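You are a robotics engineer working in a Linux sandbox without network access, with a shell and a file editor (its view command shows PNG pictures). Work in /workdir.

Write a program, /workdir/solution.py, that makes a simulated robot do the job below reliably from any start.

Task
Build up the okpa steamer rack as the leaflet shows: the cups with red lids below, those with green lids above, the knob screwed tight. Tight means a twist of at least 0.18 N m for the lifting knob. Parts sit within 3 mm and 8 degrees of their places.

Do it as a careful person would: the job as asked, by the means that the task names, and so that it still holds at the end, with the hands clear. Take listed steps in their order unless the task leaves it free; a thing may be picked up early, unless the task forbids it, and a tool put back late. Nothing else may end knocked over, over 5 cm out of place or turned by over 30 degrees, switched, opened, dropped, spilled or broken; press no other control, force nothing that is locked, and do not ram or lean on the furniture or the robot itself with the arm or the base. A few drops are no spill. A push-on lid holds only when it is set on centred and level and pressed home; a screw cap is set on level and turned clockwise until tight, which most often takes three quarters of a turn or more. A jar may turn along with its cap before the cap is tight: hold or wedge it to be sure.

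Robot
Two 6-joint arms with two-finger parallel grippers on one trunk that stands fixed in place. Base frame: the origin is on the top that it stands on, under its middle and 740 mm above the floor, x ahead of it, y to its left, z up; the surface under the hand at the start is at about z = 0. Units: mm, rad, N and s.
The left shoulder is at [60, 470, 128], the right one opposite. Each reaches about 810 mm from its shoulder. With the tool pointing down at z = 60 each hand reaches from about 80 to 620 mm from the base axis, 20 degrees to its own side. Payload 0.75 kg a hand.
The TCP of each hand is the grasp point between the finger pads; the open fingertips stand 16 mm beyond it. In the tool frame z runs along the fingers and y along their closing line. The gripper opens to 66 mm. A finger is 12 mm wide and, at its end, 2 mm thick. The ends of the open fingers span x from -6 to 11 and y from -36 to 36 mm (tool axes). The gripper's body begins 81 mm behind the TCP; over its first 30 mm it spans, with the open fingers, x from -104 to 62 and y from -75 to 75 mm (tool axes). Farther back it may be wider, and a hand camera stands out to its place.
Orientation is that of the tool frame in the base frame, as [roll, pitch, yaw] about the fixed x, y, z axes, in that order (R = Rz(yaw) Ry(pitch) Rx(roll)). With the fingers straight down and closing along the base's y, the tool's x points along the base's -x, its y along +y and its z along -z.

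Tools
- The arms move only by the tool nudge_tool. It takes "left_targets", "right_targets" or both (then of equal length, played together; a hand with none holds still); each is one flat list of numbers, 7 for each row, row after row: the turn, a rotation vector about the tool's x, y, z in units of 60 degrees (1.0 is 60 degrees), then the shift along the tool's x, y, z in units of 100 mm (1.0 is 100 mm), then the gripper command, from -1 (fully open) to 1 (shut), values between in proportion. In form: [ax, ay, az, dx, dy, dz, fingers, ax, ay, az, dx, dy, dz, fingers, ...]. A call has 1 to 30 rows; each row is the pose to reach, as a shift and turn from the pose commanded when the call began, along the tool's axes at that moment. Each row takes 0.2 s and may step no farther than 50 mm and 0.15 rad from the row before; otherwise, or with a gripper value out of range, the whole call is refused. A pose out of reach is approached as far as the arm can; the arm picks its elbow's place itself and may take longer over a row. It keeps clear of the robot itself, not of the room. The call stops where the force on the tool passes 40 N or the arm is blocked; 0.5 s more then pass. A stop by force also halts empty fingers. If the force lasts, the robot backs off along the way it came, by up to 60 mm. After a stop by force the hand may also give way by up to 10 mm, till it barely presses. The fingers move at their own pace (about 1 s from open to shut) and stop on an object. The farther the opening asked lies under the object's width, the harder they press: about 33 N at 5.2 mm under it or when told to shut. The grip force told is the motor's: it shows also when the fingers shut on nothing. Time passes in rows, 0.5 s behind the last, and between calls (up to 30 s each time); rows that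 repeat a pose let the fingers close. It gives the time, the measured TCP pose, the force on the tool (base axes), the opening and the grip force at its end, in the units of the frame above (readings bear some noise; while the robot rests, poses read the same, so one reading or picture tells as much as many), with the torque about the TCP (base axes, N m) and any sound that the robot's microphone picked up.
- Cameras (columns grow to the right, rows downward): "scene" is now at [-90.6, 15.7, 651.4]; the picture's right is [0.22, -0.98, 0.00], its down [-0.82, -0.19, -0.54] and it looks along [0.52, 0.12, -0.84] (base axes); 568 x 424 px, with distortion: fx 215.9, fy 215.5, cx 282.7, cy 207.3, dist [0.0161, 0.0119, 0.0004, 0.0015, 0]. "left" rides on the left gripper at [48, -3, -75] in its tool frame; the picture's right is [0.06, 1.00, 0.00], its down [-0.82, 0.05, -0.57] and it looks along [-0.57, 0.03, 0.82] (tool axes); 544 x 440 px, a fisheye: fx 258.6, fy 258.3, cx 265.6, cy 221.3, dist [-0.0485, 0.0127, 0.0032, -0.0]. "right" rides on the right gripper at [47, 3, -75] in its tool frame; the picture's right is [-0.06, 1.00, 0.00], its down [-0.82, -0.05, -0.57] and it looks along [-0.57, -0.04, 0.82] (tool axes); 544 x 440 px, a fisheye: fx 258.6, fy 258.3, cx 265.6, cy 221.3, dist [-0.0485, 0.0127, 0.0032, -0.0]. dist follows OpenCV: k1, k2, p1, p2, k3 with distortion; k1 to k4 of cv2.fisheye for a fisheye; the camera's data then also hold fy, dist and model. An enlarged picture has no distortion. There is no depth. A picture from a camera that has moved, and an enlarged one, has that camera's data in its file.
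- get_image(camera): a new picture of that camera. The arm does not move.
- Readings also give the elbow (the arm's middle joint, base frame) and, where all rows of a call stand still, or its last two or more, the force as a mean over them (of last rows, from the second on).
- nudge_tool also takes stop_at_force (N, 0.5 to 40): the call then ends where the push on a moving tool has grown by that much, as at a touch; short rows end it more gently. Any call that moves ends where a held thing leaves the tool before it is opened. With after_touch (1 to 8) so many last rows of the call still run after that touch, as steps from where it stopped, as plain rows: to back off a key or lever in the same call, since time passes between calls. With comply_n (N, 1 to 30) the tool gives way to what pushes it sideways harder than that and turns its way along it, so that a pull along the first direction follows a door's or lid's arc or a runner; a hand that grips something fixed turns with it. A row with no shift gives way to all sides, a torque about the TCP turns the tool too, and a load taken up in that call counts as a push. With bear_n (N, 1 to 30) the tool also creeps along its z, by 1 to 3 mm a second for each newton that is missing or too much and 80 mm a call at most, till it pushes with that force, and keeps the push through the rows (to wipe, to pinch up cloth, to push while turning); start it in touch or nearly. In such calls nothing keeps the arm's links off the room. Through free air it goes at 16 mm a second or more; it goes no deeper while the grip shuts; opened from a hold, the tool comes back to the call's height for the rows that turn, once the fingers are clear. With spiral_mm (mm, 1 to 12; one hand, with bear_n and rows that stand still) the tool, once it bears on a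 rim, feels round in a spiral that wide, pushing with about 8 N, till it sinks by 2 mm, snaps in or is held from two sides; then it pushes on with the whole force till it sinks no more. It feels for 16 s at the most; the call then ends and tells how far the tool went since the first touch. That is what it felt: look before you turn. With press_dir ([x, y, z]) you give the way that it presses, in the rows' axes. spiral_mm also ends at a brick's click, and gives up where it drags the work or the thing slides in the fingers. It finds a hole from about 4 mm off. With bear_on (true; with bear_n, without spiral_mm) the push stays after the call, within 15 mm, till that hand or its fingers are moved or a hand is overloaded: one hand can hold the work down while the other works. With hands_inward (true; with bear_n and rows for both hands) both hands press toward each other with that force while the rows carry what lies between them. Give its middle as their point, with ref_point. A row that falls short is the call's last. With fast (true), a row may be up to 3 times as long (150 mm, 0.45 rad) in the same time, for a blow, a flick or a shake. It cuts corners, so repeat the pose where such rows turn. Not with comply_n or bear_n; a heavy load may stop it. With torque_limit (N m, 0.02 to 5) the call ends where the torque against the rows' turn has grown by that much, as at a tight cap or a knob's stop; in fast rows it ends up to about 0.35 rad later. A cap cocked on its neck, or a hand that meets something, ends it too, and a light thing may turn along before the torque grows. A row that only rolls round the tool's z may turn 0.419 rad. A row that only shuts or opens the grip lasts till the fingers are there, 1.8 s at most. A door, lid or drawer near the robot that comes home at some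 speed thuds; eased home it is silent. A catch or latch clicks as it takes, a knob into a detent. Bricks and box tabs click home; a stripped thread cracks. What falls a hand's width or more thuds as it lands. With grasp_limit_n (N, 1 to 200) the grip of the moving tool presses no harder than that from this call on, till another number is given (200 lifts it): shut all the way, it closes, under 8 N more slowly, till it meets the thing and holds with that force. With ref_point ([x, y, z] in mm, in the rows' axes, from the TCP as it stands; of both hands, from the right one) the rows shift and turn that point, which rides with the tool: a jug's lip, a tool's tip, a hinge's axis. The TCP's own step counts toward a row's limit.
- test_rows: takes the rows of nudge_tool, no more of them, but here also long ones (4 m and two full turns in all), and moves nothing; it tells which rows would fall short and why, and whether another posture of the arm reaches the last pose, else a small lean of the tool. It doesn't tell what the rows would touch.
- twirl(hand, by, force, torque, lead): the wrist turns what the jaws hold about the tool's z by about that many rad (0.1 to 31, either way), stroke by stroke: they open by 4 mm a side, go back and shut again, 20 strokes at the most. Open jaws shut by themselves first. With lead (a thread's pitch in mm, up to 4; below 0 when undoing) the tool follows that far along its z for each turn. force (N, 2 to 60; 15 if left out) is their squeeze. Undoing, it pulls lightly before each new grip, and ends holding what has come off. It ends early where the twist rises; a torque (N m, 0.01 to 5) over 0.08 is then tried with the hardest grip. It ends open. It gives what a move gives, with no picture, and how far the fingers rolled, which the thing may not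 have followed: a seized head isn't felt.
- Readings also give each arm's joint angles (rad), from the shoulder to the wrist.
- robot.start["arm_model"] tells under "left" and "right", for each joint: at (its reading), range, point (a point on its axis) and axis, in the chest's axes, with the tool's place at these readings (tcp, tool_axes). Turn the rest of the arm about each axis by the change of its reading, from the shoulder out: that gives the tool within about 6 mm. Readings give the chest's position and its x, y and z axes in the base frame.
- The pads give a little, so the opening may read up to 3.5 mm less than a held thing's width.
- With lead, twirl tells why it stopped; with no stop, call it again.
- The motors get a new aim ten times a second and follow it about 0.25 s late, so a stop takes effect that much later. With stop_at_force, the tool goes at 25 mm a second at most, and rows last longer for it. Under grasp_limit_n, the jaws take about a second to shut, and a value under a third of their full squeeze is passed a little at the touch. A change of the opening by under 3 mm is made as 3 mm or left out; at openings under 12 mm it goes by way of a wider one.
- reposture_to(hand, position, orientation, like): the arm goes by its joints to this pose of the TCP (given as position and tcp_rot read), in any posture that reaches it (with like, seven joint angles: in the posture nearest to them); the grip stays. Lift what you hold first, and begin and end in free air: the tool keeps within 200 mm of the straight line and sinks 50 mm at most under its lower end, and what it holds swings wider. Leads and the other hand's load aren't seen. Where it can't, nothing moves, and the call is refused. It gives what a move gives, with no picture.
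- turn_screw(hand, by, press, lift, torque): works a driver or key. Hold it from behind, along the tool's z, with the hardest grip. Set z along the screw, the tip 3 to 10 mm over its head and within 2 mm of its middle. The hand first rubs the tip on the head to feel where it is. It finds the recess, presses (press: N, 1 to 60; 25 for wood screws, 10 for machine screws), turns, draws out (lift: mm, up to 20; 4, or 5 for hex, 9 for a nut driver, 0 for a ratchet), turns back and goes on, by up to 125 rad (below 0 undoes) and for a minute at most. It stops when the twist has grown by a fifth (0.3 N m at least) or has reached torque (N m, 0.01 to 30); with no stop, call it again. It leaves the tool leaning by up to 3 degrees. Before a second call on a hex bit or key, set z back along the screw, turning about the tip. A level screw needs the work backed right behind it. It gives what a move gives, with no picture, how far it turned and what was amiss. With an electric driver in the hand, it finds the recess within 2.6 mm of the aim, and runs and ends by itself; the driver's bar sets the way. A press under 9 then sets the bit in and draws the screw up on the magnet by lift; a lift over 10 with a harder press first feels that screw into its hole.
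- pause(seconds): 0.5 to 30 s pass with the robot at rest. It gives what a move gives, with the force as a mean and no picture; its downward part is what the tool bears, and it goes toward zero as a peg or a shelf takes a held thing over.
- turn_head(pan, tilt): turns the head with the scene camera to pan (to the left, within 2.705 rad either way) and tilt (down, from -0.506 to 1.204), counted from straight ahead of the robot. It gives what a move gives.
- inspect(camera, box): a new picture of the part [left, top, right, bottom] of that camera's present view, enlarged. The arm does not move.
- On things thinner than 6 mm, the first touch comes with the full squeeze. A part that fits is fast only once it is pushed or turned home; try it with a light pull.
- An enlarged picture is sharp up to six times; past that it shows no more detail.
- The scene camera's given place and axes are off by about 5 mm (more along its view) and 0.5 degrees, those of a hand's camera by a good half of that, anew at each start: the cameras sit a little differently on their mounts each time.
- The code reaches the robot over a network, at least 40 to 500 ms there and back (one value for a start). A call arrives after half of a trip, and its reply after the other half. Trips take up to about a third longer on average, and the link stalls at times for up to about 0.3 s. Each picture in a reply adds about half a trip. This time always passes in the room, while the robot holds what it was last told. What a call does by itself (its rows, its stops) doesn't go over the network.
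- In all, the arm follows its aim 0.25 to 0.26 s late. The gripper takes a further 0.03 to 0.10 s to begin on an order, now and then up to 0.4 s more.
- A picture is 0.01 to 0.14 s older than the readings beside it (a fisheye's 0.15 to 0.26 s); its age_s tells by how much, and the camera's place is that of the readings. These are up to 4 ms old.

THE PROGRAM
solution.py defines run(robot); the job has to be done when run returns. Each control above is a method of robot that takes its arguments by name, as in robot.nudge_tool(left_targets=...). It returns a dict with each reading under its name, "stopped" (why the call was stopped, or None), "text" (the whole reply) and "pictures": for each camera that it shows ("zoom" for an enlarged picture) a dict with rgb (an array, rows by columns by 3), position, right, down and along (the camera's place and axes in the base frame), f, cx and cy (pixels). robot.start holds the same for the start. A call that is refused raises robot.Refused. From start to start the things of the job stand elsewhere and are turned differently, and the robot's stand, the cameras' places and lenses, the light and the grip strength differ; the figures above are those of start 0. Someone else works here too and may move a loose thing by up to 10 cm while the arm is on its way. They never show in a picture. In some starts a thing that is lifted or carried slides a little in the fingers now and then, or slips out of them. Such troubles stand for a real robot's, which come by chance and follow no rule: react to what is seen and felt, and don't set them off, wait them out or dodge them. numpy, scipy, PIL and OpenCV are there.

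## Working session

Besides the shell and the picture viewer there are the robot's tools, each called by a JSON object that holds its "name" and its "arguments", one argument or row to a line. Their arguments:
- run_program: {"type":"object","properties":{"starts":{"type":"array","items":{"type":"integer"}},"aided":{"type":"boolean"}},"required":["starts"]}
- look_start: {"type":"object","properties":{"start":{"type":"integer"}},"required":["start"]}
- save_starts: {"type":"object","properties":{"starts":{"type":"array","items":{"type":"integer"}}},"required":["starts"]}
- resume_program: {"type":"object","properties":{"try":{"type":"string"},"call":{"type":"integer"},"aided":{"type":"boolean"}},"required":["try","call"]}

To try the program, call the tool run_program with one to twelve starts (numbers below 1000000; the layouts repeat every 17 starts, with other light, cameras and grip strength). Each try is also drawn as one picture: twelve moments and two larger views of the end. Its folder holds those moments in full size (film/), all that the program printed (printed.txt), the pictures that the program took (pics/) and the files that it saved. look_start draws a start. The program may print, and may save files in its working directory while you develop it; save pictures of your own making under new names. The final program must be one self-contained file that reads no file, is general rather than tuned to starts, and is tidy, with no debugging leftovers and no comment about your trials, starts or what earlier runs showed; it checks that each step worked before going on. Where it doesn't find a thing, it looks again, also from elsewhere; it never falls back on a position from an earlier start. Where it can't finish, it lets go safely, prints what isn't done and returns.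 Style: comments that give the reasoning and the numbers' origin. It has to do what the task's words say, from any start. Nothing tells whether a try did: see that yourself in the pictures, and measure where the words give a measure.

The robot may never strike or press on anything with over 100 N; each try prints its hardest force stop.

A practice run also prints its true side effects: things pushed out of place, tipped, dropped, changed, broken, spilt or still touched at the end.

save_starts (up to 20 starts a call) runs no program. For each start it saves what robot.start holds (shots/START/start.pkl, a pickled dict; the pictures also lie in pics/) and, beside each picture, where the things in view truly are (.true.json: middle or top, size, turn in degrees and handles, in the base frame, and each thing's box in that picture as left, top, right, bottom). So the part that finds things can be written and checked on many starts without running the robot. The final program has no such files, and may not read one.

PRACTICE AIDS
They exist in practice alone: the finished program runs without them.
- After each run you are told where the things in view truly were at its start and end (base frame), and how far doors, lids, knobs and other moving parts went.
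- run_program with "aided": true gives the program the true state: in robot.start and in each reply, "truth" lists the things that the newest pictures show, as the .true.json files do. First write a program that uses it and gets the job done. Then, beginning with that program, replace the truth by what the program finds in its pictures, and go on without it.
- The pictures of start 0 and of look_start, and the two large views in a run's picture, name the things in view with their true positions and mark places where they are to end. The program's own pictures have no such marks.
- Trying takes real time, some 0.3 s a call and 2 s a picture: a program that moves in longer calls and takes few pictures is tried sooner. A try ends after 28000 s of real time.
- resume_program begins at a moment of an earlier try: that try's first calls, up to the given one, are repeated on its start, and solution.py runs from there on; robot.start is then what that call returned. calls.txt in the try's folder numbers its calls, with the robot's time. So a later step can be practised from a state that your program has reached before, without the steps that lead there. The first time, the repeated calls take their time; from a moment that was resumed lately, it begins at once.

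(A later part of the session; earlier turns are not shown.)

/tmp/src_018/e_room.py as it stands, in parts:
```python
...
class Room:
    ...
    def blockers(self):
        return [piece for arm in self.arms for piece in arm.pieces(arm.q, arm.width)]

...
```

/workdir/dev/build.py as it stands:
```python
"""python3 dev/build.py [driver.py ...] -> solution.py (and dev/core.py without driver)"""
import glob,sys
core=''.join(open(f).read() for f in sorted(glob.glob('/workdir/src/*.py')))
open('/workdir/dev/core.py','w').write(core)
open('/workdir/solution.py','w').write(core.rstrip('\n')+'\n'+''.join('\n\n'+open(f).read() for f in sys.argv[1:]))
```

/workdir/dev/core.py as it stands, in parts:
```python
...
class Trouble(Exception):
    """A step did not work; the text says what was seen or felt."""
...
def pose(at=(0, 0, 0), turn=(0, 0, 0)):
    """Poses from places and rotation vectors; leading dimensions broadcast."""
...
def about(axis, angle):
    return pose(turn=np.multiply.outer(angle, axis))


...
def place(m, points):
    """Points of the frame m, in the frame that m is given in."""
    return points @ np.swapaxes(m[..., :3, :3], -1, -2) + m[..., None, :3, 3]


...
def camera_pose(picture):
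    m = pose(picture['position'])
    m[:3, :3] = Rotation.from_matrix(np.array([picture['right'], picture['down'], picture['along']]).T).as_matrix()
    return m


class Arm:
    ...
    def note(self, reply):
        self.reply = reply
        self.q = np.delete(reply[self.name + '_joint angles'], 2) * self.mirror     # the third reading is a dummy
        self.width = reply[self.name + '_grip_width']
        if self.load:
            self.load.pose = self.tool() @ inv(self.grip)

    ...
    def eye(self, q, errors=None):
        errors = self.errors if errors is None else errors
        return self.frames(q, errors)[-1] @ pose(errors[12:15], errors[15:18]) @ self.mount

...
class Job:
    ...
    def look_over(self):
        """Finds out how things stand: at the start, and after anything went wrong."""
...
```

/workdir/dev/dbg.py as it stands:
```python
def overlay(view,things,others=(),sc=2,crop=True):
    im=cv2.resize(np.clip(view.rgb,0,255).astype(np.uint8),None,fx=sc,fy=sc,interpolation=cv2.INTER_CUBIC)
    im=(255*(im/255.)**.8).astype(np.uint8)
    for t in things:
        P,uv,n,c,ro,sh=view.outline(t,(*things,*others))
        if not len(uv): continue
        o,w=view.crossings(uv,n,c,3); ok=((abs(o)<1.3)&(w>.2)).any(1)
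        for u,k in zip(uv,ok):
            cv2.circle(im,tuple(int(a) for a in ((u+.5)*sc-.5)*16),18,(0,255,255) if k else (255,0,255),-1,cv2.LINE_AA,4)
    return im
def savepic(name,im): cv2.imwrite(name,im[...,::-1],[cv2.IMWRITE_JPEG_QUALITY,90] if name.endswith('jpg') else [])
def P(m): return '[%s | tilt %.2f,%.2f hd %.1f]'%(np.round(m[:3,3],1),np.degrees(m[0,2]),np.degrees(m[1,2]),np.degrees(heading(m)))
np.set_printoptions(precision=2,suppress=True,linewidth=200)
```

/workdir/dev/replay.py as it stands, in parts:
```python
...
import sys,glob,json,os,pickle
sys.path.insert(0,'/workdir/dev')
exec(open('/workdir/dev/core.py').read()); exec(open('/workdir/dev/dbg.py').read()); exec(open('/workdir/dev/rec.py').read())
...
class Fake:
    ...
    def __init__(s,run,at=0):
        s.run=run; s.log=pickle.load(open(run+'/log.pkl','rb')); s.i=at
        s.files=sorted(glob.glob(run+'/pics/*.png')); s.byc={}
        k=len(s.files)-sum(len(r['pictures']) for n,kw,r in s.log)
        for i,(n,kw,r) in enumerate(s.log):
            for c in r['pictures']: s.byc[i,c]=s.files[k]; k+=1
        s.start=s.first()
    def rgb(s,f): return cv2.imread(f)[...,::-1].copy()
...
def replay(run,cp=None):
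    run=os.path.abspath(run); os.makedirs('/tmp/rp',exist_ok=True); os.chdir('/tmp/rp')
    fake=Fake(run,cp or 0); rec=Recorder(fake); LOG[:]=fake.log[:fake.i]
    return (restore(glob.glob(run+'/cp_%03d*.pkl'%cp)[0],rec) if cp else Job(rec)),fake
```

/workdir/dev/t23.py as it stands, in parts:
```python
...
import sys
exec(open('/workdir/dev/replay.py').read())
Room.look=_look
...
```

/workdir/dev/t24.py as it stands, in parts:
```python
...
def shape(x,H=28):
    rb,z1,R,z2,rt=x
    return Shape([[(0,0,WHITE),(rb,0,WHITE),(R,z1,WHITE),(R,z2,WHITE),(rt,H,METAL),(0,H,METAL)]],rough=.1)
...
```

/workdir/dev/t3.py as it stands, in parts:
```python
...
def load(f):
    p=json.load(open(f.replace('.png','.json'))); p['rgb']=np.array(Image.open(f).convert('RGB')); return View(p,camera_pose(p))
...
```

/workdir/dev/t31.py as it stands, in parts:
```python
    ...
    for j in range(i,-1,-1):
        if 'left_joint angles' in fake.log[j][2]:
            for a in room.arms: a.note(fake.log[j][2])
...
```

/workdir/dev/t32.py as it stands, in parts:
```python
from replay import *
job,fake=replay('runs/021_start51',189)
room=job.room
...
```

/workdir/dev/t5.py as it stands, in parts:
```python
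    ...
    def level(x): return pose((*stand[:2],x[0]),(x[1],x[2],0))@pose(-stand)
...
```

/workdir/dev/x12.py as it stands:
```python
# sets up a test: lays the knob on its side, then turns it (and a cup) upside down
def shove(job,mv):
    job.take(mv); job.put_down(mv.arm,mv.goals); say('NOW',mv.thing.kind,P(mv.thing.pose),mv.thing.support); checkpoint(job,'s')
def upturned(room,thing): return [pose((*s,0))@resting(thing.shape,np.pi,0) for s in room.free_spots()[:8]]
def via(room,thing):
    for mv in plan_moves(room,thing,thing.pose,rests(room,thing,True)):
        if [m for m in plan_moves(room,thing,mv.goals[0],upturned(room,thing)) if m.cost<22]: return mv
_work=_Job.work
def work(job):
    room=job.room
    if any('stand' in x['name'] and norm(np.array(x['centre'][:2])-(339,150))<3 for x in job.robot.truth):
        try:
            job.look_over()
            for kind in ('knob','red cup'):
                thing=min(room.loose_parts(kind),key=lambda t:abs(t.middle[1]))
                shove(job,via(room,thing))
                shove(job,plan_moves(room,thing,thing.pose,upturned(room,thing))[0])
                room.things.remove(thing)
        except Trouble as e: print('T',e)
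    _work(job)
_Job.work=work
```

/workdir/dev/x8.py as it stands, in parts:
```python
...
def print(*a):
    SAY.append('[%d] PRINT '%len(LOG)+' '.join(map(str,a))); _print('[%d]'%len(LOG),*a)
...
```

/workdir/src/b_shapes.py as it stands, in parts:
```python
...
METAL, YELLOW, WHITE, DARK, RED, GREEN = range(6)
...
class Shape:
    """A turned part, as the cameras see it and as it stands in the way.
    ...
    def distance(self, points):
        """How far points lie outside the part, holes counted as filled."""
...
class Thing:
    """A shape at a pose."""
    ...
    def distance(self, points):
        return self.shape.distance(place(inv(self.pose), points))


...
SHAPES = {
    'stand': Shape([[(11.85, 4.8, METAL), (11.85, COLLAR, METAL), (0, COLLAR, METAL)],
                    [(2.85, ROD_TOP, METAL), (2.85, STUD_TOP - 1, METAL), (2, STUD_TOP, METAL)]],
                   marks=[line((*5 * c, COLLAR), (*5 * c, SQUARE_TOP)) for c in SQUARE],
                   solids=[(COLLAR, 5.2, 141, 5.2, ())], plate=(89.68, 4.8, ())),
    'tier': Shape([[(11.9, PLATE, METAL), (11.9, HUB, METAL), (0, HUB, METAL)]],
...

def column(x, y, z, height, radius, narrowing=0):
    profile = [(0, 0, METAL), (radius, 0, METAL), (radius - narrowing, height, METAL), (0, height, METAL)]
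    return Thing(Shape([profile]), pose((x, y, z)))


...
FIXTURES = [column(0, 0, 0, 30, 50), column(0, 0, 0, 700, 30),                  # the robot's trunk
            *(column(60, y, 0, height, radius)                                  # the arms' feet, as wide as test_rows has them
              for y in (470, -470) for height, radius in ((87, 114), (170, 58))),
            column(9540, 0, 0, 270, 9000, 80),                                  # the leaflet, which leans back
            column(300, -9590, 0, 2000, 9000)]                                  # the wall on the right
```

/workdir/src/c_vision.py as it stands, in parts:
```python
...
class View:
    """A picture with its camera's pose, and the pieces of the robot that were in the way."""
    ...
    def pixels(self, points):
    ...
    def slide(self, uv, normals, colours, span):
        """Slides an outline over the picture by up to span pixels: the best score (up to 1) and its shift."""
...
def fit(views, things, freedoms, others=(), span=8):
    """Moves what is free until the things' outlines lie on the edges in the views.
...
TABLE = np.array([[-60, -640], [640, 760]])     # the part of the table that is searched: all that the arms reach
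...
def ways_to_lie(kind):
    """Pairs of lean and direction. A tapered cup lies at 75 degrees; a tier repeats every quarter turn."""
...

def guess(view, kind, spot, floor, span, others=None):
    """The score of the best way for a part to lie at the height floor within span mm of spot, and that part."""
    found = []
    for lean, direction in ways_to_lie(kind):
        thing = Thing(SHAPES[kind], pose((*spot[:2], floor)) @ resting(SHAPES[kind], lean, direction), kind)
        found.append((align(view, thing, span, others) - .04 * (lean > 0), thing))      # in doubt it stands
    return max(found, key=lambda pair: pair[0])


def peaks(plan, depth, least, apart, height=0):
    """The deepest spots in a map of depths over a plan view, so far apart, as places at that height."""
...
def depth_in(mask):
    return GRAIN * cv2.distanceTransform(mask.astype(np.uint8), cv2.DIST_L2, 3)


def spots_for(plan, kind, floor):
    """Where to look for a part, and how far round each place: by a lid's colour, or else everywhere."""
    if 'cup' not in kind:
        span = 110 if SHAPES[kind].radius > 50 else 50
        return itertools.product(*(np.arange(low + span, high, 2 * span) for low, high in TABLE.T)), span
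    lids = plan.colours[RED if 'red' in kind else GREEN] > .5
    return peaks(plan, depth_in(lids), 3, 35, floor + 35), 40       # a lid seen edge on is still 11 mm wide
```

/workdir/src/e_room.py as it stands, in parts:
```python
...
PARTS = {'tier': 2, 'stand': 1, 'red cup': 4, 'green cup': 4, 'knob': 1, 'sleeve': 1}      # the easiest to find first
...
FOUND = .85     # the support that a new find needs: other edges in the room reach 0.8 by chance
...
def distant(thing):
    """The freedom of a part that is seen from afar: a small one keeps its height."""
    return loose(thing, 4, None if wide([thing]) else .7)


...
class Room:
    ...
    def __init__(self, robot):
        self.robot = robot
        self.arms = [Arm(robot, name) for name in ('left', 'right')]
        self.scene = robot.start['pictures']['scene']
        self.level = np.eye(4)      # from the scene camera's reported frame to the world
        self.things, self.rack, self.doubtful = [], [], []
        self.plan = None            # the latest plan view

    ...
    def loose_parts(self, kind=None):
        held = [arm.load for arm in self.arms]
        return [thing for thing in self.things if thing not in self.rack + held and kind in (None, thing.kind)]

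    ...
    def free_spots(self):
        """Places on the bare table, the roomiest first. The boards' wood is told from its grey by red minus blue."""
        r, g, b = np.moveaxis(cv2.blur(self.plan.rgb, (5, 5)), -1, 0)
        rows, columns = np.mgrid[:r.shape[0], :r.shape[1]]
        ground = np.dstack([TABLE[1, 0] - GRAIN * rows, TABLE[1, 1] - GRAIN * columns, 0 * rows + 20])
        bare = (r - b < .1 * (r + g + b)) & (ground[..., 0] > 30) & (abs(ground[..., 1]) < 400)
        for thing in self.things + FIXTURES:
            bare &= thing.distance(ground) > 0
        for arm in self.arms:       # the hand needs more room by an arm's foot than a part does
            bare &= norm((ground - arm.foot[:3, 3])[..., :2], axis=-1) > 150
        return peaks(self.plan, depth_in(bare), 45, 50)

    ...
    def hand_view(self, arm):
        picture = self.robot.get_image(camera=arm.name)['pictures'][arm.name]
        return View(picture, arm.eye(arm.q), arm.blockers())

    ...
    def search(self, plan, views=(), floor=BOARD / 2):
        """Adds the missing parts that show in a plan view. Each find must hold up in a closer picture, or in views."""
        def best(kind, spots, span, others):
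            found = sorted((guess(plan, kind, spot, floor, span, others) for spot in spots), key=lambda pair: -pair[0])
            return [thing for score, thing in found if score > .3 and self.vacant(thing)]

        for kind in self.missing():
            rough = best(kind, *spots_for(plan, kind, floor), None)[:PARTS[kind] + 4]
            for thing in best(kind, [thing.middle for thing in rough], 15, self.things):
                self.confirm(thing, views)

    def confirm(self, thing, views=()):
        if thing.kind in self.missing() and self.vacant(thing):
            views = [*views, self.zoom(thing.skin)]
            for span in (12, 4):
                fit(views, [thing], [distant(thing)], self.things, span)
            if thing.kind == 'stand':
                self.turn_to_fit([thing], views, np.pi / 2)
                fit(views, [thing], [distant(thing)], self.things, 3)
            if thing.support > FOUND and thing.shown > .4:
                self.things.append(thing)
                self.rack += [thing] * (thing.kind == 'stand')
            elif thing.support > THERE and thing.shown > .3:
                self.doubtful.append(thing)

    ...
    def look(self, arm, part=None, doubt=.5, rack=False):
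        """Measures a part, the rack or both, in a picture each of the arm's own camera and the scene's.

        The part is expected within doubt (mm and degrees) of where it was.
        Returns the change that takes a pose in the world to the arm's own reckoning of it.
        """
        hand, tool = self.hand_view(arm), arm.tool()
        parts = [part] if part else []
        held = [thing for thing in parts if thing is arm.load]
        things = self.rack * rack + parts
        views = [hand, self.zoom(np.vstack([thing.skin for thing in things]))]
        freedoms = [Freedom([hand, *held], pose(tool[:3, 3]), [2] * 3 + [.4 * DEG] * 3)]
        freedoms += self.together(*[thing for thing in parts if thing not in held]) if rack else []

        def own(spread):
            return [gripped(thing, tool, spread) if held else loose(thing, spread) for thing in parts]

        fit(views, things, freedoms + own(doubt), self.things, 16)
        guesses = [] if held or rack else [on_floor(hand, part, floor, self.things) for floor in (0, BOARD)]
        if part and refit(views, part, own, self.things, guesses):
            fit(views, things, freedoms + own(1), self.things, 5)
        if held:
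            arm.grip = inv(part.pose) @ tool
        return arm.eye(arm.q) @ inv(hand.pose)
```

View /tmp/m.png

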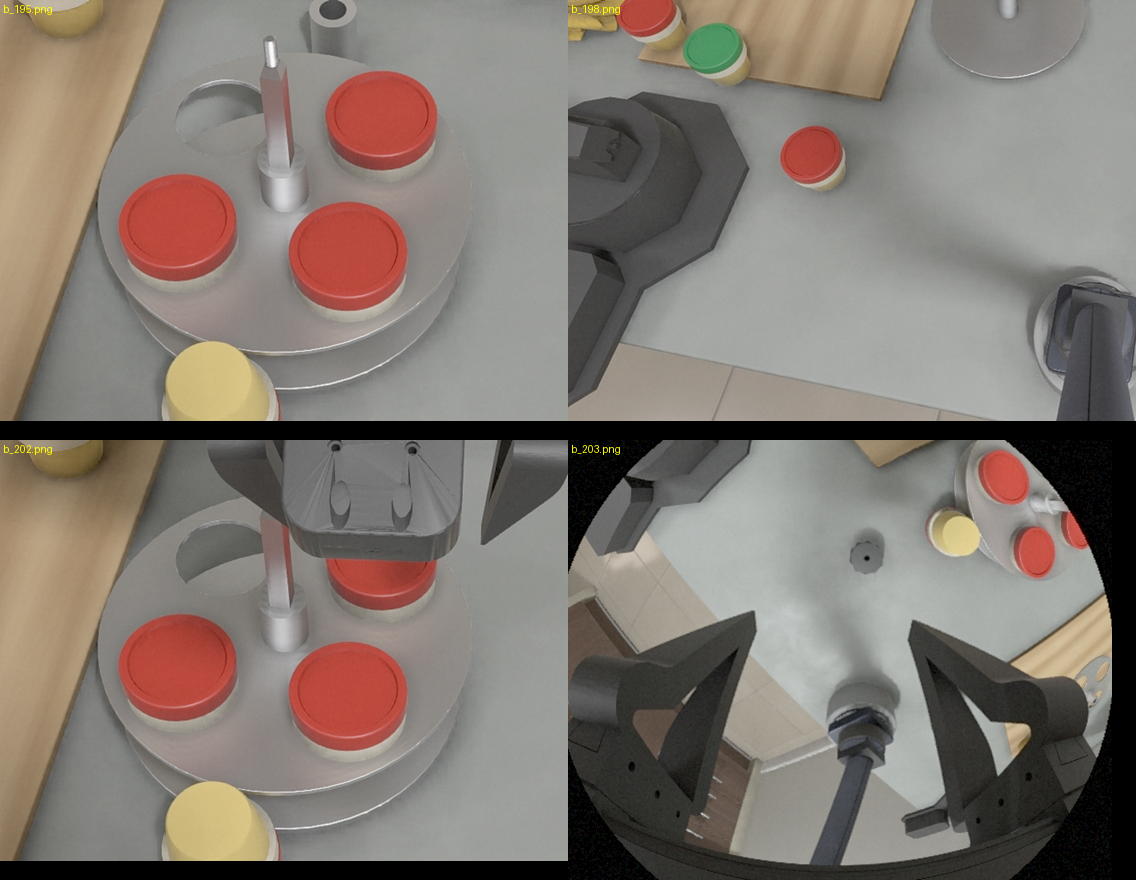

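```bash
cd /workdir && python3 - <<'EOF'
s=open('src/b_shapes.py').read()
s=s.replace("""}


def column(""","""}
BORE = Shape([[(0, 0, DARK), (3, 0, DARK), (3, .2, DARK), (0, .2, DARK)]])      # the black hole in the knob's underside


def column(""")
open('src/b_shapes.py','w').write(s)

s=open('src/c_vision.py').read()
s=s.replace('''def guess(view, kind, spot, floor, span, others=None):
    """The score of the best way for a part to lie at the height floor within span mm of spot, and that part."""
    found = []
    for lean, direction in ways_to_lie(kind):
''','''def bore_on_top(view, knob, others):
    """How clearly (up to 1) the knob's bore shows in the end that is taken for its top. Its outline doesn't tell its ends apart."""
    outline = view.outline(Thing(BORE, knob.pose @ pose(knob.shape.height * Z)), others)
    return view.slide(*outline[1:4], 5)[0] if outline.shown > .9 and (outline.colours == DARK).all() else 0.0


def guess(view, kind, floor, spot, span, ways, others=None):
    """The score of the best of some ways for a part to lie at the height floor within span mm of spot, and that part."""
    found = []
    for lean, direction in ways:
''')
a=s.index("def spots_for(")
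s=s[:a]+'''def spots_for(plan, kind, floor):
    """Where to look for a part, how far round each place, and lying in which ways. A cup's lid gives it away unless it is upturned."""
    span = 110 if SHAPES[kind].radius > 50 else 50
    everywhere = itertools.product(*(np.arange(low + span, high, 2 * span) for low, high in TABLE.T))
    if 'cup' not in kind:
        return [(spot, span, ways_to_lie(kind)) for spot in everywhere]
    lids = plan.colours[RED if 'red' in kind else GREEN] > .5
    lids = peaks(plan, depth_in(lids), 3, 35, floor + 35)       # a lid seen edge on is still 11 mm wide
    return [(spot, 40, ways_to_lie(kind)) for spot in lids] + [(spot, span, [(np.pi, 0)]) for spot in everywhere]
'''
open('src/c_vision.py','w').write(s)

s=open('src/e_room.py').read()
s=s.replace('''        def best(kind, spots, span, others):
            found = sorted((guess(plan, kind, spot, floor, span, others) for spot in spots), key=lambda pair: -pair[0])
''','''        def best(kind, spots, others=None):
            found = sorted((guess(plan, kind, floor, *spot, others) for spot in spots), key=lambda pair: -pair[0])
''')
s=s.replace('''            rough = best(kind, *spots_for(plan, kind, floor), None)[:PARTS[kind] + 4]
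            for thing in best(kind, [thing.middle for thing in rough], 15, self.things):
''','''            rough = best(kind, spots_for(plan, kind, floor))[:PARTS[kind] + 4]
            for thing in best(kind, [(thing.middle, 15, ways_to_lie(kind)) for thing in rough], self.things):
''')
s=s.replace('''        for thing in self.things + FIXTURES:
            bare &= thing.distance(ground) > 0
''','''        for fixture in FIXTURES:
            bare &= fixture.distance(ground) > 0
        for thing in self.things:
            bare &= norm((ground - thing.middle)[..., :2], axis=-1) > norm((thing.skin - thing.middle)[:, :2], axis=1).max()
''')
open('src/e_room.py','w').write(s)
s=open('dev/replay.py').read()
s=s.replace("s.files=sorted(glob.glob(run+'/pics/*.png'))","s.files=sorted(glob.glob(run+'/pics/*.png'),key=lambda f:(int(os.path.basename(f).split('_')[0]),f))")
open('dev/replay.py','w').write(s)
EOF
python3 dev/build.py; ls runs/021_start51/pics | head; cat dev/t26.py | head -40
cat > dev/t33.py <<'EOF'
# bore scores on recorded looks: all pictures that show the knob at its believed place
from replay import *
for run in sys.argv[1:]:
    run='/workdir/'+run
    cps=sorted(int(re[3:].split('.')[0].rstrip('os')) for re in map(os.path.basename,glob.glob(run+'/cp_*')))
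    inv51='021_start51' in run
    cp=290 if inv51 else cps[1]
    job,fake=replay(run,cp); room=job.room
    knob=[t for t in room.things if t.kind=='knob']
    if not knob: continue
    knob=knob[0]; p0=knob.pose; res=[]
    last=None
    for i,(n,kw,r) in enumerate(fake.log[:700 if inv51 else 330]):
        if 'left_joint angles' in r:
            for a in room.arms: a.note(r)
        if i<(190 if inv51 else 0) or n not in('inspect','get_image'): continue
        c=list(r['pictures'])[0]; p=dict(r['pictures'][c],rgb=np.zeros((424,568,3) if c=='zoom' else (440,544,3),np.uint8))
        arm=None if c=='zoom' else room.arms[c=='right']
        at=room.level@camera_pose(p) if c=='zoom' else arm.eye(arm.q)
        v=View(p,at,[b for a in room.arms for b in a.blockers()])
        knob.pose=p0
        if place(inv(at),knob.middle)[0,2]<20 or v.outline(knob,room.things).shown<.8: continue
        v=View(dict(p,rgb=fake.rgb(fake.byc[i,c])),at,v.blockers)
        fit([v],[knob],[distant(knob)],room.things,12)
        if knob.support<.8: continue
        size=np.ptp(v.pixels(knob.skin),axis=0).min()
        res.append('%s%d:%.2f'%(c[0],size,bore_on_top(v,knob,room.things)))
    print(os.path.basename(run),' '.join(res))
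EOF
PYTHONPATH=$PYTHONPATH:dev python3 dev/t33.py runs/021_start51 runs/021_start40 runs/021_start45 runs/021_start49 runs/018_start4[1-4] runs/018_start50 runs/018_start63
```

```text
000_left.json
000_left.png
000_right.json
000_right.png
000_scene.json
000_scene.png
009_zoom.json
009_zoom.png
010_zoom.json
010_zoom.png
import pickle,glob,numpy as np
np.set_printoptions(precision=1,suppress=True,linewidth=200)
R=[r for f in glob.glob('/tmp/cases/res*.pkl') for r in pickle.load(open(f,'rb'))]
for kind in('tier','cup','sleeve','knob'):
    for step in('take1','take2','lift','sight','placed'):
        a=np.array([r[4:] for r in R if kind in r[3] and r[2]==step and r[5]>.4])
        print('%-6s %-6s n%3d sup %.2f/%.2f min %.2f'%(kind,step,len(a),a[:,0].mean(),a[:,1].mean(),a[:,1].min()),'old',np.sqrt(np.nanmean(a[:,2:6]**2,0)),'new',np.sqrt(np.nanmean(a[:,6:10]**2,0)),'t %.1f'%a[:,10].mean())
021_start51 z34:0.94 z38:0.95 z96:0.96 l29:0.93 z96:0.96 l34:0.95 z34:0.96 z38:0.95 r24:0.80 z34:0.95 z38:0.95 z34:0.94 z38:0.95 l29:0.92 l34:0.96 z34:0.95 z38:0.95 r24:0.78 z34:0.95 z38:0.95 l31:0.93 l35:0.93 l31:0.94 l36:0.93 l41:0.93 l36:0.94 l34:0.95 r18:0.35 r17:0.00 z34:0.95 z38:0.95 l29:0.91 l33:0.96 z34:0.94 z38:0.95 r24:0.84 z34:0.94 z38:0.95 z34:0.94 z38:0.96 l29:0.95 z34:0.94 z38:0.95 r24:0.80
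021_start40 z47:0.06 z70:0.03 z47:0.07 z70:0.06 l25:0.41 l25:0.55 z47:0.07 r18:0.41 r25:0.56 r26:0.50 z47:0.10 l26:0.49 z47:0.07 l25:0.50
021_start45 z43:0.25 z81:0.11 z81:0.12 z43:0.19 z81:0.10 z81:0.11 l24:0.46 l23:0.54 z43:0.17 r25:0.58 r26:0.47 z43:0.21 l23:0.00 r31:0.00 r25:0.00 r25:0.00 l38:0.19 z81:0.21 z81:0.13 z82:0.11 l23:0.53 l23:0.39 l23:0.46
021_start49 z46:0.21 z54:0.12 z54:0.15 z46:0.21 z54:0.16 l25:0.56 l25:0.51 z46:0.23 r19:0.00 r26:0.59 r27:0.46 z46:0.17 r27:0.32 r27:0.49 r28:0.32 r28:0.47 l41:0.37 z54:0.15 l47:0.00 z54:0.16 z54:0.17 l35:0.22 z48:0.16 l36:0.26 r23:0.00 r26:0.00 l21:0.31 l22:0.44 r46:0.18 r51:0.15 r46:0.15 z47:0.20 z49:0.12 z49:0.24
018_start41 z44:0.13 z62:0.11 z62:0.11 z62:0.08 l19:0.37 z44:0.18 r32:0.48 r26:0.45 z44:0.12 z62:0.14 z62:0.17 l25:0.00 l28:0.34 l28:0.00 l24:0.41 l26:0.51 z44:0.18 l27:0.48 l27:0.43 l27:0.36
018_start42 z43:0.11 z65:0.12 z65:0.10 z65:0.08 l25:0.39 l25:0.31 z43:0.12 r26:0.49 r27:0.43 r26:0.61 z43:0.08 z45:0.09 z46:0.14 z46:0.15 z65:0.07 z65:0.18 z65:0.10 r33:0.00 r34:0.49 r33:0.00 z54:0.10 l30:0.43 z51:0.13 l30:0.32 z53:0.07 l30:0.29 l47:0.24 z65:0.11 l56:0.28 z65:0.10 l48:0.18 z65:0.10 z43:0.10 l43:0.19 z65:0.10 z65:0.08 l43:0.21 z66:0.09
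018_start43 z47:0.22 z63:0.19 z63:0.20 l22:0.41 l20:0.36 z47:0.30 r27:0.32 z47:0.26 l41:0.15 l41:0.22 z63:0.16 r24:0.00 r23:0.00 z43:0.20 r23:0.00 z44:0.26 r24:0.00 r24:0.35 l17:0.00 r24:0.00 r24:0.27 r24:0.00 r24:0.00 z42:0.24 z43:0.19 z43:0.17
018_start44 z44:0.23 z54:0.16 z54:0.19 z54:0.16 l25:0.43 l25:0.33 z44:0.12 r17:0.50 r25:0.67 r25:0.37 z44:0.17 l26:0.38 l27:0.36 l24:0.28 l24:0.15 l24:0.38 l24:0.00 l46:0.23 z54:0.14 z54:0.18 l46:0.16 z55:0.14
018_start50 z47:0.25 z72:0.12 z72:0.18 l23:0.35 l22:0.29 z47:0.15 r18:0.40 r25:0.53 r25:0.27 z47:0.17 r51:0.02 r71:0.22
018_start63 z43:0.19 z56:0.27 z56:0.32 l21:0.61 l26:0.41 l28:0.53 z43:0.34 r22:0.54 r20:0.44 z43:0.27 z43:0.17 l30:0.46 l33:0.35 l30:0.37 r37:0.29 z56:0.17 z56:0.25 r37:0.42 z56:0.39 l33:0.00 l34:0.00 z43:0.29 l34:0.34 l34:0.26
```

```bash
cd /workdir && python3 - <<'EOF'
s=open('src/c_vision.py').read()
a=s.index("def bore_on_top"); b=s.index("def guess(")
s=s[:a]+'''def turn_over(views, thing, others):
    """The knob's outline doesn't tell its ends apart; if its bore shows on top, its pose is reversed. Tells whether it was."""
    top = thing.pose @ pose(thing.shape.height * Z)
    for view in views if thing.kind == 'knob' else ():
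        _, uv, normals, colours, _, shown = view.outline(Thing(BORE, top), others)
        # The bore scores over 0.9, a plain top under 0.7.
        if shown > .9 and (colours == DARK).all() and view.slide(uv, normals, colours, 5)[0] > .8:
            thing.pose = top @ about(X, np.pi)
            return True
    return False


'''+s[b:]
open('src/c_vision.py','w').write(s)
s=open('src/e_room.py').read()
s=s.replace('''                fit(views, [thing], [distant(thing)], self.things, 3)
            if thing.support > FOUND''','''                fit(views, [thing], [distant(thing)], self.things, 3)
            turn_over(views, thing, self.things)
            if thing.support > FOUND''')
s=s.replace('''        if held:
            arm.grip = inv(part.pose) @ tool
        return''','''        upturned = part and turn_over(views, part, self.things)
        if held:
            arm.grip = inv(part.pose) @ tool
        if upturned:
            raise Trouble('the knob is the other way up')
        return''')
open('src/e_room.py','w').write(s)
s=open('dev/x12.py').read()
s=s.replace("""        except Trouble as e: print('T',e)
""","""        except Trouble as e: print('T',e)
    if any('stand' in x['name'] and norm(np.array(x['centre'][:2])-STAND1)<3 for x in job.robot.truth) or any('stand' in x['name'] and norm(np.array(x['centre'][:2])-STAND2)<3 for x in job.robot.truth):
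        try:
            job.look_over()
            thing=room.loose_parts('knob')[0]
            shove(job,via(room,thing))
            if any('stand' in x['name'] and norm(np.array(x['centre'][:2])-STAND1)<3 for x in job.robot.truth): thing.pose=thing.pose@pose(28*Z,np.pi*X)
            else: room.things.remove(thing)
        except Trouble as e: print('T',e)
""")
open('dev/x12.py','w').write(s)
EOF
python3 - <<'EOF'
import json,glob
for d in sorted(glob.glob('/workdir/shots/*'),key=lambda d:int(d.split('/')[-1])):
    f=glob.glob(d+'/pics/*scene*.true.json')
    t=json.load(open(f[0])); t=t if isinstance(t,list) else t.get('things',t)
    n=int(d.split('/')[-1])
    if n<17: print(n,[(x['name'][:6],x['centre']) for x in t if 'stand' in x['name'] or 'knob' in x['name']])
EOF
```

```text
0 [('steame', [339.0, 150.0, 80.0]), ('liftin', [484.0, 76.0, 14.0])]
1 [('steame', [336.0, 68.0, 80.0]), ('liftin', [387.0, -163.0, 23.0])]
2 [('steame', [293.0, 74.0, 80.0]), ('liftin', [423.0, -86.0, 14.0])]
3 [('steame', [311.0, 136.0, 80.0]), ('liftin', [393.0, -60.0, 23.0])]
4 [('steame', [330.0, 50.0, 80.0]), ('liftin', [507.0, -134.0, 23.0])]
5 [('steame', [323.0, 22.0, 80.0]), ('liftin', [461.0, -153.0, 23.0])]
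6 [('steame', [268.0, 22.0, 80.0]), ('liftin', [481.0, -13.0, 14.0])]
7 [('steame', [346.0, -25.0, 80.0]), ('liftin', [409.0, -225.0, 23.0])]
8 [('steame', [333.0, 128.0, 80.0]), ('liftin', [477.0, -20.0, 14.0])]
9 [('steame', [269.0, 69.0, 80.0]), ('liftin', [498.0, -116.0, 23.0])]
10 [('steame', [274.0, -39.0, 80.0]), ('liftin', [489.0, 4.0, 14.0])]
11 [('steame', [290.0, 144.0, 80.0]), ('liftin', [506.0, -28.0, 23.0])]
12 [('steame', [271.0, 96.0, 80.0]), ('liftin', [499.0, 116.0, 14.0])]
13 [('steame', [328.0, 171.0, 80.0]), ('liftin', [464.0, -53.0, 23.0])]
14 [('steame', [278.0, -52.0, 80.0]), ('liftin', [466.0, -57.0, 14.0])]
15 [('steame', [307.0, 40.0, 80.0]), ('liftin', [488.0, -38.0, 14.0])]
16 [('steame', [325.0, 7.0, 80.0]), ('liftin', [494.0, -44.0, 14.0])]
```

```bash
cd /workdir && sed -i '1a STAND1,STAND2=(336,68),(293,74)' dev/x12.py && python3 dev/build.py dev/dbg.py dev/rec.py dev/x8.py dev/x12.py && python3 -c "import ast;ast.parse(open('solution.py').read())" && cp -r src /tmp/src_022
```

```text
(no output)
```

{"name": "run_program", "arguments": {
  "starts": [81,68,52,53,54,55,56],
  "aided": true
}}

```text
start 81: the program ran to its end; ended at 1121 s after 657 calls; force stops 0; side effects: none; picture: runs/022_start81/film.png
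truly, at the start (base frame, mm): steamer stand middle [328.0, 171.0, 80.0], turned 166.0 degrees; steamer tier middle [418.0, 490.0, 24.0], turned -90.0 degrees; red okpa cup middle [152.0, 603.0, 25.0], turned 16.0 degrees; red okpa cup middle [238.0, -165.0, 35.0], turned 130.0 degrees; red okpa cup middle [275.0, 341.0, 35.0], turned -50.0 degrees; red okpa cup middle [334.0, 45.0, 25.0], turned -165.0 degrees; steamer tier middle [443.0, -248.0, 24.0], turned -59.0 degrees; green okpa cup middle [151.0, -267.0, 26.0], turned -146.0 degrees; green okpa cup middle [144.0, 312.0, 26.0], turned -174.0 degrees; green okpa cup middle [154.0, -16.0, 25.0], turned -117.0 degrees; green okpa cup middle [380.0, 328.0, 35.0], turned 93.0 degrees; spacer sleeve middle [490.0, 205.0, 20.0], turned -113.0 degrees; lifting knob middle [464.0, -53.0, 23.0], turned -39.0 degrees; right cup board middle [360.0, -150.0, 5.0], turned -90.0 degrees; steamer leaflet middle [640.0, 245.0, 133.0], turned -89.0 degrees; left cup board middle [360.0, 450.0, 5.0], turned -90.0 degrees
truly, at the end (base frame, mm): steamer stand middle [330.0, 172.0, 80.0], turned 165.0 degrees; steamer tier middle [330.0, 172.0, 60.0], turned -105.0 degrees; red okpa cup middle [279.0, 143.0, 44.0], turned 179.0 degrees; red okpa cup middle [301.0, 223.0, 44.0], turned -68.0 degrees; red okpa cup middle [359.0, 120.0, 44.0], turned 161.0 degrees; steamer tier middle [330.0, 172.0, 130.0], turned 75.0 degrees; green okpa cup middle [358.0, 121.0, 114.0], turned 84.0 degrees; green okpa cup middle [279.0, 143.0, 114.0], turned -161.0 degrees; green okpa cup middle [381.0, 200.0, 114.0], turned -60.0 degrees; green okpa cup middle [301.0, 223.0, 114.0], turned 73.0 degrees; lifting knob middle [330.0,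 172.0, 159.0], turned -54.0 degrees; left cup board middle [360.0, 450.0, 5.0], turned -90.0 degrees; yellow t-shirt middle [300.0, 744.0, 35.0], its own corners (two of the hem, then the upper outer ends) [[295.0, 663.0, 2.0], [277.0, 739.0, 1.0], [398.0, 760.0, 1.0], [227.0, 683.0, 3.0]], the middle of its top edge [353.0, 836.0, 2.0], 17% lying open; right cup board middle [360.0, -150.0, 5.0], turned -90.0 degrees; steamer leaflet middle [640.0, 245.0, 133.0], turned -89.0 degrees
[169] Looking again: the right arm stopped short: stopped in row 7 (right hand): the held thing left the tool; the commanded pose is now the measured one.
[657] The rack is built and its knob is tight.
[657] real 2153 cpu 145

start 68: the program ran to its end; ended at 2807 s after 1777 calls; force stops 0; side effects: none; picture: runs/022_start68/film.png
truly, at the start (base frame, mm): steamer stand middle [339.0, 150.0, 80.0], turned 90.0 degrees; steamer tier middle [407.0, 474.0, 24.0], turned 85.0 degrees; red okpa cup middle [113.0, 291.0, 26.0], turned -158.0 degrees; red okpa cup middle [261.0, -224.0, 35.0], turned 100.0 degrees; red okpa cup middle [233.0, 519.0, 35.0], turned -72.0 degrees; red okpa cup middle [328.0, -68.0, 35.0], turned 79.0 degrees; steamer tier middle [425.0, -278.0, 24.0], turned -102.0 degrees; green okpa cup middle [238.0, -303.0, 35.0], turned 90.0 degrees; green okpa cup middle [204.0, 430.0, 35.0], turned 5.0 degrees; green okpa cup middle [111.0, -66.0, 26.0], turned 134.0 degrees; green okpa cup middle [472.0, 312.0, 35.0], turned 75.0 degrees; spacer sleeve middle [473.0, 154.0, 20.0], turned 31.0 degrees; lifting knob middle [484.0, 76.0, 14.0], turned 10.0 degrees; right cup board middle [360.0, -200.0, 5.0], turned -90.0 degrees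; steamer leaflet middle [640.0, 100.0, 133.0], turned -90.0 degrees; left cup board middle [360.0, 400.0, 5.0], turned -90.0 degrees
truly, at the end (base frame, mm): 
[713] Looking again: the knob is no longer where it was.
[847] Looking again: no knob is to be seen.
[979] Looking again: no knob is to be seen.
[1109] Looking again: no knob is to be seen.
[1240] Looking again: no knob is to be seen.
[1372] Looking again: no knob is to be seen.
[1500] Looking again: no knob is to be seen.
[1629] Looking again: no knob is to be seen.
[1775] Looking again: the knob is no longer where it was.
[1777] Not done: knob, tightening the knob.
[1777] real 5423 cpu 1368

start 52: the program ran to its end; ended at 898 s after 588 calls; force stops 0; side effects: none; picture: runs/022_start52/film.png
truly, at the start (base frame, mm): steamer stand middle [336.0, 68.0, 80.0], turned -82.0 degrees; steamer tier middle [414.0, 421.0, 24.0], turned 89.0 degrees; red okpa cup middle [87.0, 333.0, 26.0], turned -81.0 degrees; red okpa cup middle [248.0, -199.0, 35.0], turned 171.0 degrees; red okpa cup middle [115.0, 219.0, 26.0], turned 32.0 degrees; red okpa cup middle [488.0, -35.0, 26.0], turned -78.0 degrees; steamer tier middle [414.0, -372.0, 24.0], turned -175.0 degrees; green okpa cup middle [251.0, -337.0, 35.0], turned 130.0 degrees; green okpa cup middle [271.0, 356.0, 35.0], turned -178.0 degrees; green okpa cup middle [234.0, -110.0, 35.0], turned 26.0 degrees; green okpa cup middle [397.0, 226.0, 35.0], turned 85.0 degrees; spacer sleeve middle [475.0, 269.0, 29.0], turned -175.0 degrees; lifting knob middle [387.0, -163.0, 23.0], turned -96.0 degrees; yellow t-shirt middle [300.0, 644.0, 35.0], its own corners (two of the hem, then the upper outer ends) [[295.0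, 563.0, 2.0], [277.0, 639.0, 1.0], [398.0, 660.0, 1.0], [227.0, 583.0, 3.0]], the middle of its top edge [353.0, 736.0, 2.0], 17% lying open; right cup board middle [354.0, -251.0, 5.0], turned -90.0 degrees; left cup board middle [360.0, 350.0, 5.0], turned -90.0 degrees
truly, at the end (base frame, mm): steamer stand middle [337.0, 67.0, 80.0], turned -83.0 degrees; steamer tier middle [337.0, 67.0, 60.0], turned 6.0 degrees; red okpa cup middle [383.0, 30.0, 44.0], turned 142.0 degrees; red okpa cup middle [290.0, 104.0, 44.0], turned 48.0 degrees; red okpa cup middle [299.0, 21.0, 44.0], turned -68.0 degrees; steamer tier middle [337.0, 67.0, 130.0], turned -176.0 degrees; green okpa cup middle [381.0, 28.0, 114.0], turned 116.0 degrees; green okpa cup middle [375.0, 111.0, 114.0], turned 152.0 degrees; green okpa cup middle [298.0, 23.0, 114.0], turned 54.0 degrees; green okpa cup middle [291.0, 106.0, 114.0], turned 56.0 degrees; lifting knob middle [337.0, 67.0, 159.0], turned 110.0 degrees; yellow t-shirt middle [300.0, 644.0, 35.0], its own corners (two of the hem, then the upper outer ends) [[295.0, 563.0, 2.0], [277.0, 639.0, 1.0], [398.0, 660.0, 1.0], [227.0, 583.0, 3.0]], the middle of its top edge [353.0, 736.0, 2.0], 17% lying open; left cup board middle [360.0, 350.0, 5.0], turned -90.0 degrees; right cup board middle [354.0, -251.0, 5.0], turned -90.0 degrees
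[471] Looking again: the knob is the other way up.
[588] The rack is built and its knob is tight.
[588] real 1810 cpu 118

start 53: the program ran to its end; ended at 1173 s after 787 calls; force stops 0; side effects: none; picture: runs/022_start53/film.png
truly, at the start (base frame, mm): steamer stand middle [293.0, 74.0, 80.0], turned 3.0 degrees; steamer tier middle [466.0, 395.0, 24.0], turned -84.0 degrees; red okpa cup middle [250.0, 460.0, 35.0], turned 62.0 degrees; red okpa cup middle [228.0, -261.0, 35.0], turned 130.0 degrees; red okpa cup middle [162.0, 233.0, 26.0], turned 119.0 degrees; red okpa cup middle [481.0, 48.0, 26.0], turned -66.0 degrees; steamer tier middle [432.0, -328.0, 24.0], turned 26.0 degrees; green okpa cup middle [227.0, -349.0, 35.0], turned 90.0 degrees; green okpa cup middle [118.0, 328.0, 26.0], turned -85.0 degrees; green okpa cup middle [205.0, -130.0, 35.0], turned 128.0 degrees; green okpa cup middle [501.0, -56.0, 26.0], turned -90.0 degrees; spacer sleeve middle [468.0, 153.0, 20.0], turned 5.0 degrees; lifting knob middle [423.0, -86.0, 14.0], turned -46.0 degrees; right cup board middle [350.0, -247.0, 5.0], turned -90.0 degrees; steamer leaflet middle [640.0, 50.0, 133.0], turned -90.0 degrees; left cup board middle [351.0, 341.0, 5.0], turned -88.0 degrees
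truly, at the end (base frame, mm): steamer stand middle [294.0, 74.0, 80.0], turned 3.0 degrees; steamer tier middle [294.0, 74.0, 60.0], turned -179.0 degrees; red okpa cup middle [252.0, 115.0, 44.0], turned -40.0 degrees; red okpa cup middle [254.0, 31.0, 44.0], turned 165.0 degrees; red okpa cup middle [336.0, 33.0, 44.0], turned 10.0 degrees; steamer tier middle [294.0, 74.0, 130.0], turned 93.0 degrees; green okpa cup middle [333.0, 116.0, 114.0], turned -163.0 degrees; green okpa cup middle [251.0, 114.0, 114.0], turned -86.0 degrees; green okpa cup middle [255.0, 31.0, 114.0], turned 155.0 degrees; green okpa cup middle [338.0, 34.0, 114.0], turned -39.0 degrees; lifting knob middle [294.0, 74.0, 159.0], turned 5.0 degrees; yellow t-shirt middle [300.0, 644.0, 35.0], its own corners (two of the hem, then the upper outer ends) [[295.0, 563.0, 2.0], [277.0, 639.0, 1.0], [398.0, 660.0, 1.0], [227.0, 583.0, 3.0]], the middle of its top edge [353.0, 736.0, 2.0], 17% lying open; left cup board middle [351.0, 341.0, 5.0], turned -88.0 degrees; right cup board middle [350.0, -247.0, 5.0], turned -90.0 degrees
[608] Looking again: the knob is the other way up.
[787] The rack is built and its knob is tight.
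[787] real 2250 cpu 247

start 54: the program ran to its end; ended at 850 s after 553 calls; force stops 0; side effects: none; picture: runs/022_start54/film.png
truly, at the start (base frame, mm): steamer stand middle [311.0, 136.0, 80.0], turned 25.0 degrees; steamer tier middle [418.0, 490.0, 24.0], turned -90.0 degrees; red okpa cup middle [211.0, 587.0, 35.0], turned 1.0 degrees; red okpa cup middle [259.0, -102.0, 35.0], turned -155.0 degrees; red okpa cup middle [101.0, 317.0, 26.0], turned -3.0 degrees; red okpa cup middle [489.0, 88.0, 26.0], turned 173.0 degrees; steamer tier middle [443.0, -281.0, 24.0], turned 174.0 degrees; green okpa cup middle [132.0, -242.0, 26.0], turned 129.0 degrees; green okpa cup middle [213.0, 450.0, 35.0], turned 58.0 degrees; green okpa cup middle [103.0, -23.0, 26.0], turned 113.0 degrees; green okpa cup middle [373.0, 270.0, 25.0], turned -179.0 degrees; spacer sleeve middle [426.0, 279.0, 13.0], turned 0.0 degrees; lifting knob middle [393.0, -60.0, 23.0], turned 149.0 degrees; right cup board middle [360.0, -150.0, 5.0], turned -90.0 degrees; steamer leaflet middle [639.0, 170.0, 133.0], turned -89.0 degrees
truly, at the end (base frame, mm): steamer stand middle [312.0, 134.0, 80.0], turned 22.0 degrees; steamer tier middle [312.0, 135.0, 60.0], turned -159.0 degrees; red okpa cup middle [259.0, 160.0, 44.0], turned -96.0 degrees; red okpa cup middle [288.0, 82.0, 44.0], turned -123.0 degrees; red okpa cup middle [365.0, 110.0, 44.0], turned 82.0 degrees; steamer tier middle [312.0, 135.0, 130.0], turned -69.0 degrees; green okpa cup middle [289.0, 82.0, 114.0], turned 173.0 degrees; green okpa cup middle [336.0, 189.0, 114.0], turned 12.0 degrees; green okpa cup middle [259.0, 159.0, 114.0], turned 148.0 degrees; green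 okpa cup middle [366.0, 110.0, 114.0], turned 134.0 degrees; lifting knob middle [312.0, 134.0, 159.0], turned 64.0 degrees; left cup board middle [360.0, 450.0, 5.0], turned -90.0 degrees; yellow t-shirt middle [300.0, 744.0, 35.0], its own corners (two of the hem, then the upper outer ends) [[295.0, 663.0, 2.0], [277.0, 739.0, 1.0], [398.0, 760.0, 1.0], [227.0, 683.0, 3.0]], the middle of its top edge [353.0, 836.0, 2.0], 17% lying open; right cup board middle [360.0, -150.0, 5.0], turned -90.0 degrees
[553] The rack is built and its knob is tight.
[553] real 1749 cpu 135

start 55: the program ran to its end; ended at 955 s after 587 calls; force stops 0; side effects: none; picture: runs/022_start55/film.png
truly, at the start (base frame, mm): steamer stand middle [330.0, 50.0, 80.0], turned -90.0 degrees; steamer tier middle [418.0, 390.0, 24.0], turned -90.0 degrees; red okpa cup middle [32.0, 301.0, 26.0], turned -176.0 degrees; red okpa cup middle [270.0, -268.0, 35.0], turned 149.0 degrees; red okpa cup middle [130.0, 233.0, 26.0], turned 121.0 degrees; red okpa cup middle [483.0, 55.0, 26.0], turned -9.0 degrees; steamer tier middle [479.0, -290.0, 24.0], turned -5.0 degrees; green okpa cup middle [238.0, -353.0, 35.0], turned 90.0 degrees; green okpa cup middle [265.0, 377.0, 35.0], turned 63.0 degrees; green okpa cup middle [152.0, -110.0, 25.0], turned -99.0 degrees; green okpa cup middle [330.0, 190.0, 30.0], turned 33.0 degrees; spacer sleeve middle [489.0, 143.0, 20.0], turned -111.0 degrees; lifting knob middle [507.0, -134.0, 23.0], turned 110.0 degrees; right cup board middle [360.0, -250.0, 5.0], turned -90.0 degrees; steamer leaflet middle [640.0, 50.0, 133.0], turned -90.0 degrees; left cup board middle [360.0, 350.0, 5.0], turned -90.0 degrees
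truly, at the end (base frame, mm): steamer stand middle [333.0, 49.0, 80.0], turned -91.0 degrees; steamer tier middle [333.0, 49.0, 60.0], turned 179.0 degrees; red okpa cup middle [375.0, 90.0, 44.0], turned -11.0 degrees; red okpa cup middle [291.0, 7.0, 44.0], turned 178.0 degrees; red okpa cup middle [291.0, 90.0, 44.0], turned 146.0 degrees; red okpa cup middle [374.0, 7.0, 44.0], turned 16.0 degrees; steamer tier middle [333.0, 49.0, 130.0], turned 91.0 degrees; green okpa cup middle [291.0, 7.0, 114.0], turned 66.0 degrees; green okpa cup middle [291.0, 91.0, 114.0], turned 24.0 degrees; green okpa cup middle [374.0, 8.0, 114.0], turned -174.0 degrees; green okpa cup middle [373.0, 92.0, 114.0], turned 36.0 degrees; lifting knob middle [333.0, 49.0, 159.0], turned 99.0 degrees; left cup board middle [360.0, 350.0, 5.0], turned -90.0 degrees; yellow t-shirt middle [300.0, 644.0, 35.0], its own corners (two of the hem, then the upper outer ends) [[295.0, 563.0, 2.0], [277.0, 639.0, 1.0], [398.0, 661.0, 1.0], [227.0, 583.0, 3.0]], the middle of its top edge [352.0, 736.0, 2.0], 17% lying open; right cup board middle [360.0, -250.0, 5.0], turned -90.0 degrees
[152] Looking again: the red cup is no longer where it was.
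[587] The rack is built and its knob is tight.
[587] real 1953 cpu 130

start 56: the program ran to its end; ended at 762 s after 578 calls; force stops 0; side effects: none; picture: runs/022_start56/film.png
truly, at the start (base frame, mm): steamer stand middle [323.0, 22.0, 80.0], turned -105.0 degrees; steamer tier middle [434.0, 389.0, 24.0], turned 167.0 degrees; red okpa cup middle [259.0, 260.0, 35.0], turned 30.0 degrees; red okpa cup middle [238.0, -265.0, 35.0], turned 130.0 degrees; red okpa cup middle [256.0, 375.0, 35.0], turned 170.0 degrees; red okpa cup middle [493.0, -44.0, 26.0], turned -97.0 degrees; steamer tier middle [467.0, -346.0, 24.0], turned -25.0 degrees; green okpa cup middle [211.0, -366.0, 35.0], turned 149.0 degrees; green okpa cup middle [103.0, 263.0, 26.0], turned 91.0 degrees; green okpa cup middle [238.0, -177.0, 35.0], turned 170.0 degrees; green okpa cup middle [359.0, 167.0, 25.0], turned 3.0 degrees; spacer sleeve middle [491.0, 50.0, 20.0], turned 0.0 degrees; lifting knob middle [461.0, -153.0, 23.0], turned -94.0 degrees; yellow t-shirt middle [300.0, 644.0, 35.0], its own corners (two of the hem, then the upper outer ends) [[295.0, 563.0, 2.0], [277.0, 639.0, 1.0], [398.0, 660.0, 1.0], [227.0, 583.0, 3.0]], the middle of its top edge [353.0, 736.0, 2.0], 17% lying open; left cup board middle [360.0, 350.0, 5.0], turned -90.0 degrees; right cup board middle [360.0, -250.0, 5.0], turned -90.0 degrees
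truly, at the end (base frame, mm): steamer stand middle [326.0, 19.0, 80.0], turned -105.0 degrees; steamer tier middle [326.0, 19.0, 60.0], turned 72.0 degrees; red okpa cup middle [299.0, 72.0, 44.0], turned -13.0 degrees; red okpa cup middle [354.0, -33.0, 44.0], turned 100.0 degrees; red okpa cup middle [274.0, -7.0, 44.0], turned 106.0 degrees; red okpa cup middle [378.0, 46.0, 44.0], turned -150.0 degrees; steamer tier middle [326.0, 19.0, 130.0], turned 75.0 degrees; green okpa cup middle [354.0, -32.0, 114.0], turned 111.0 degrees; green okpa cup middle [297.0, 70.0, 114.0], turned 111.0 degrees; green okpa cup middle [274.0, -11.0, 114.0], turned 175.0 degrees; green okpa cup middle [378.0, 49.0, 114.0], turned 158.0 degrees; lifting knob middle [326.0, 19.0, 159.0], turned -105.0 degrees; left cup board middle [360.0, 350.0, 5.0], turned -90.0 degrees; yellow t-shirt middle [300.0, 644.0, 35.0], its own corners (two of the hem, then the upper outer ends) [[295.0, 563.0, 2.0], [277.0, 639.0, 1.0], [398.0, 660.0, 1.0], [227.0, 583.0, 3.0]], the middle of its top edge [353.0, 736.0, 2.0], 17% lying open; right cup board middle [360.0, -250.0, 5.0], turned -90.0 degrees
[226] Looking again: the left arm stopped short: stopped in row 7 (left hand): the held thing left the tool; the commanded pose is now the measured one.
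[578] The rack is built and its knob is tight.
[578] real 1602 cpu 122
```

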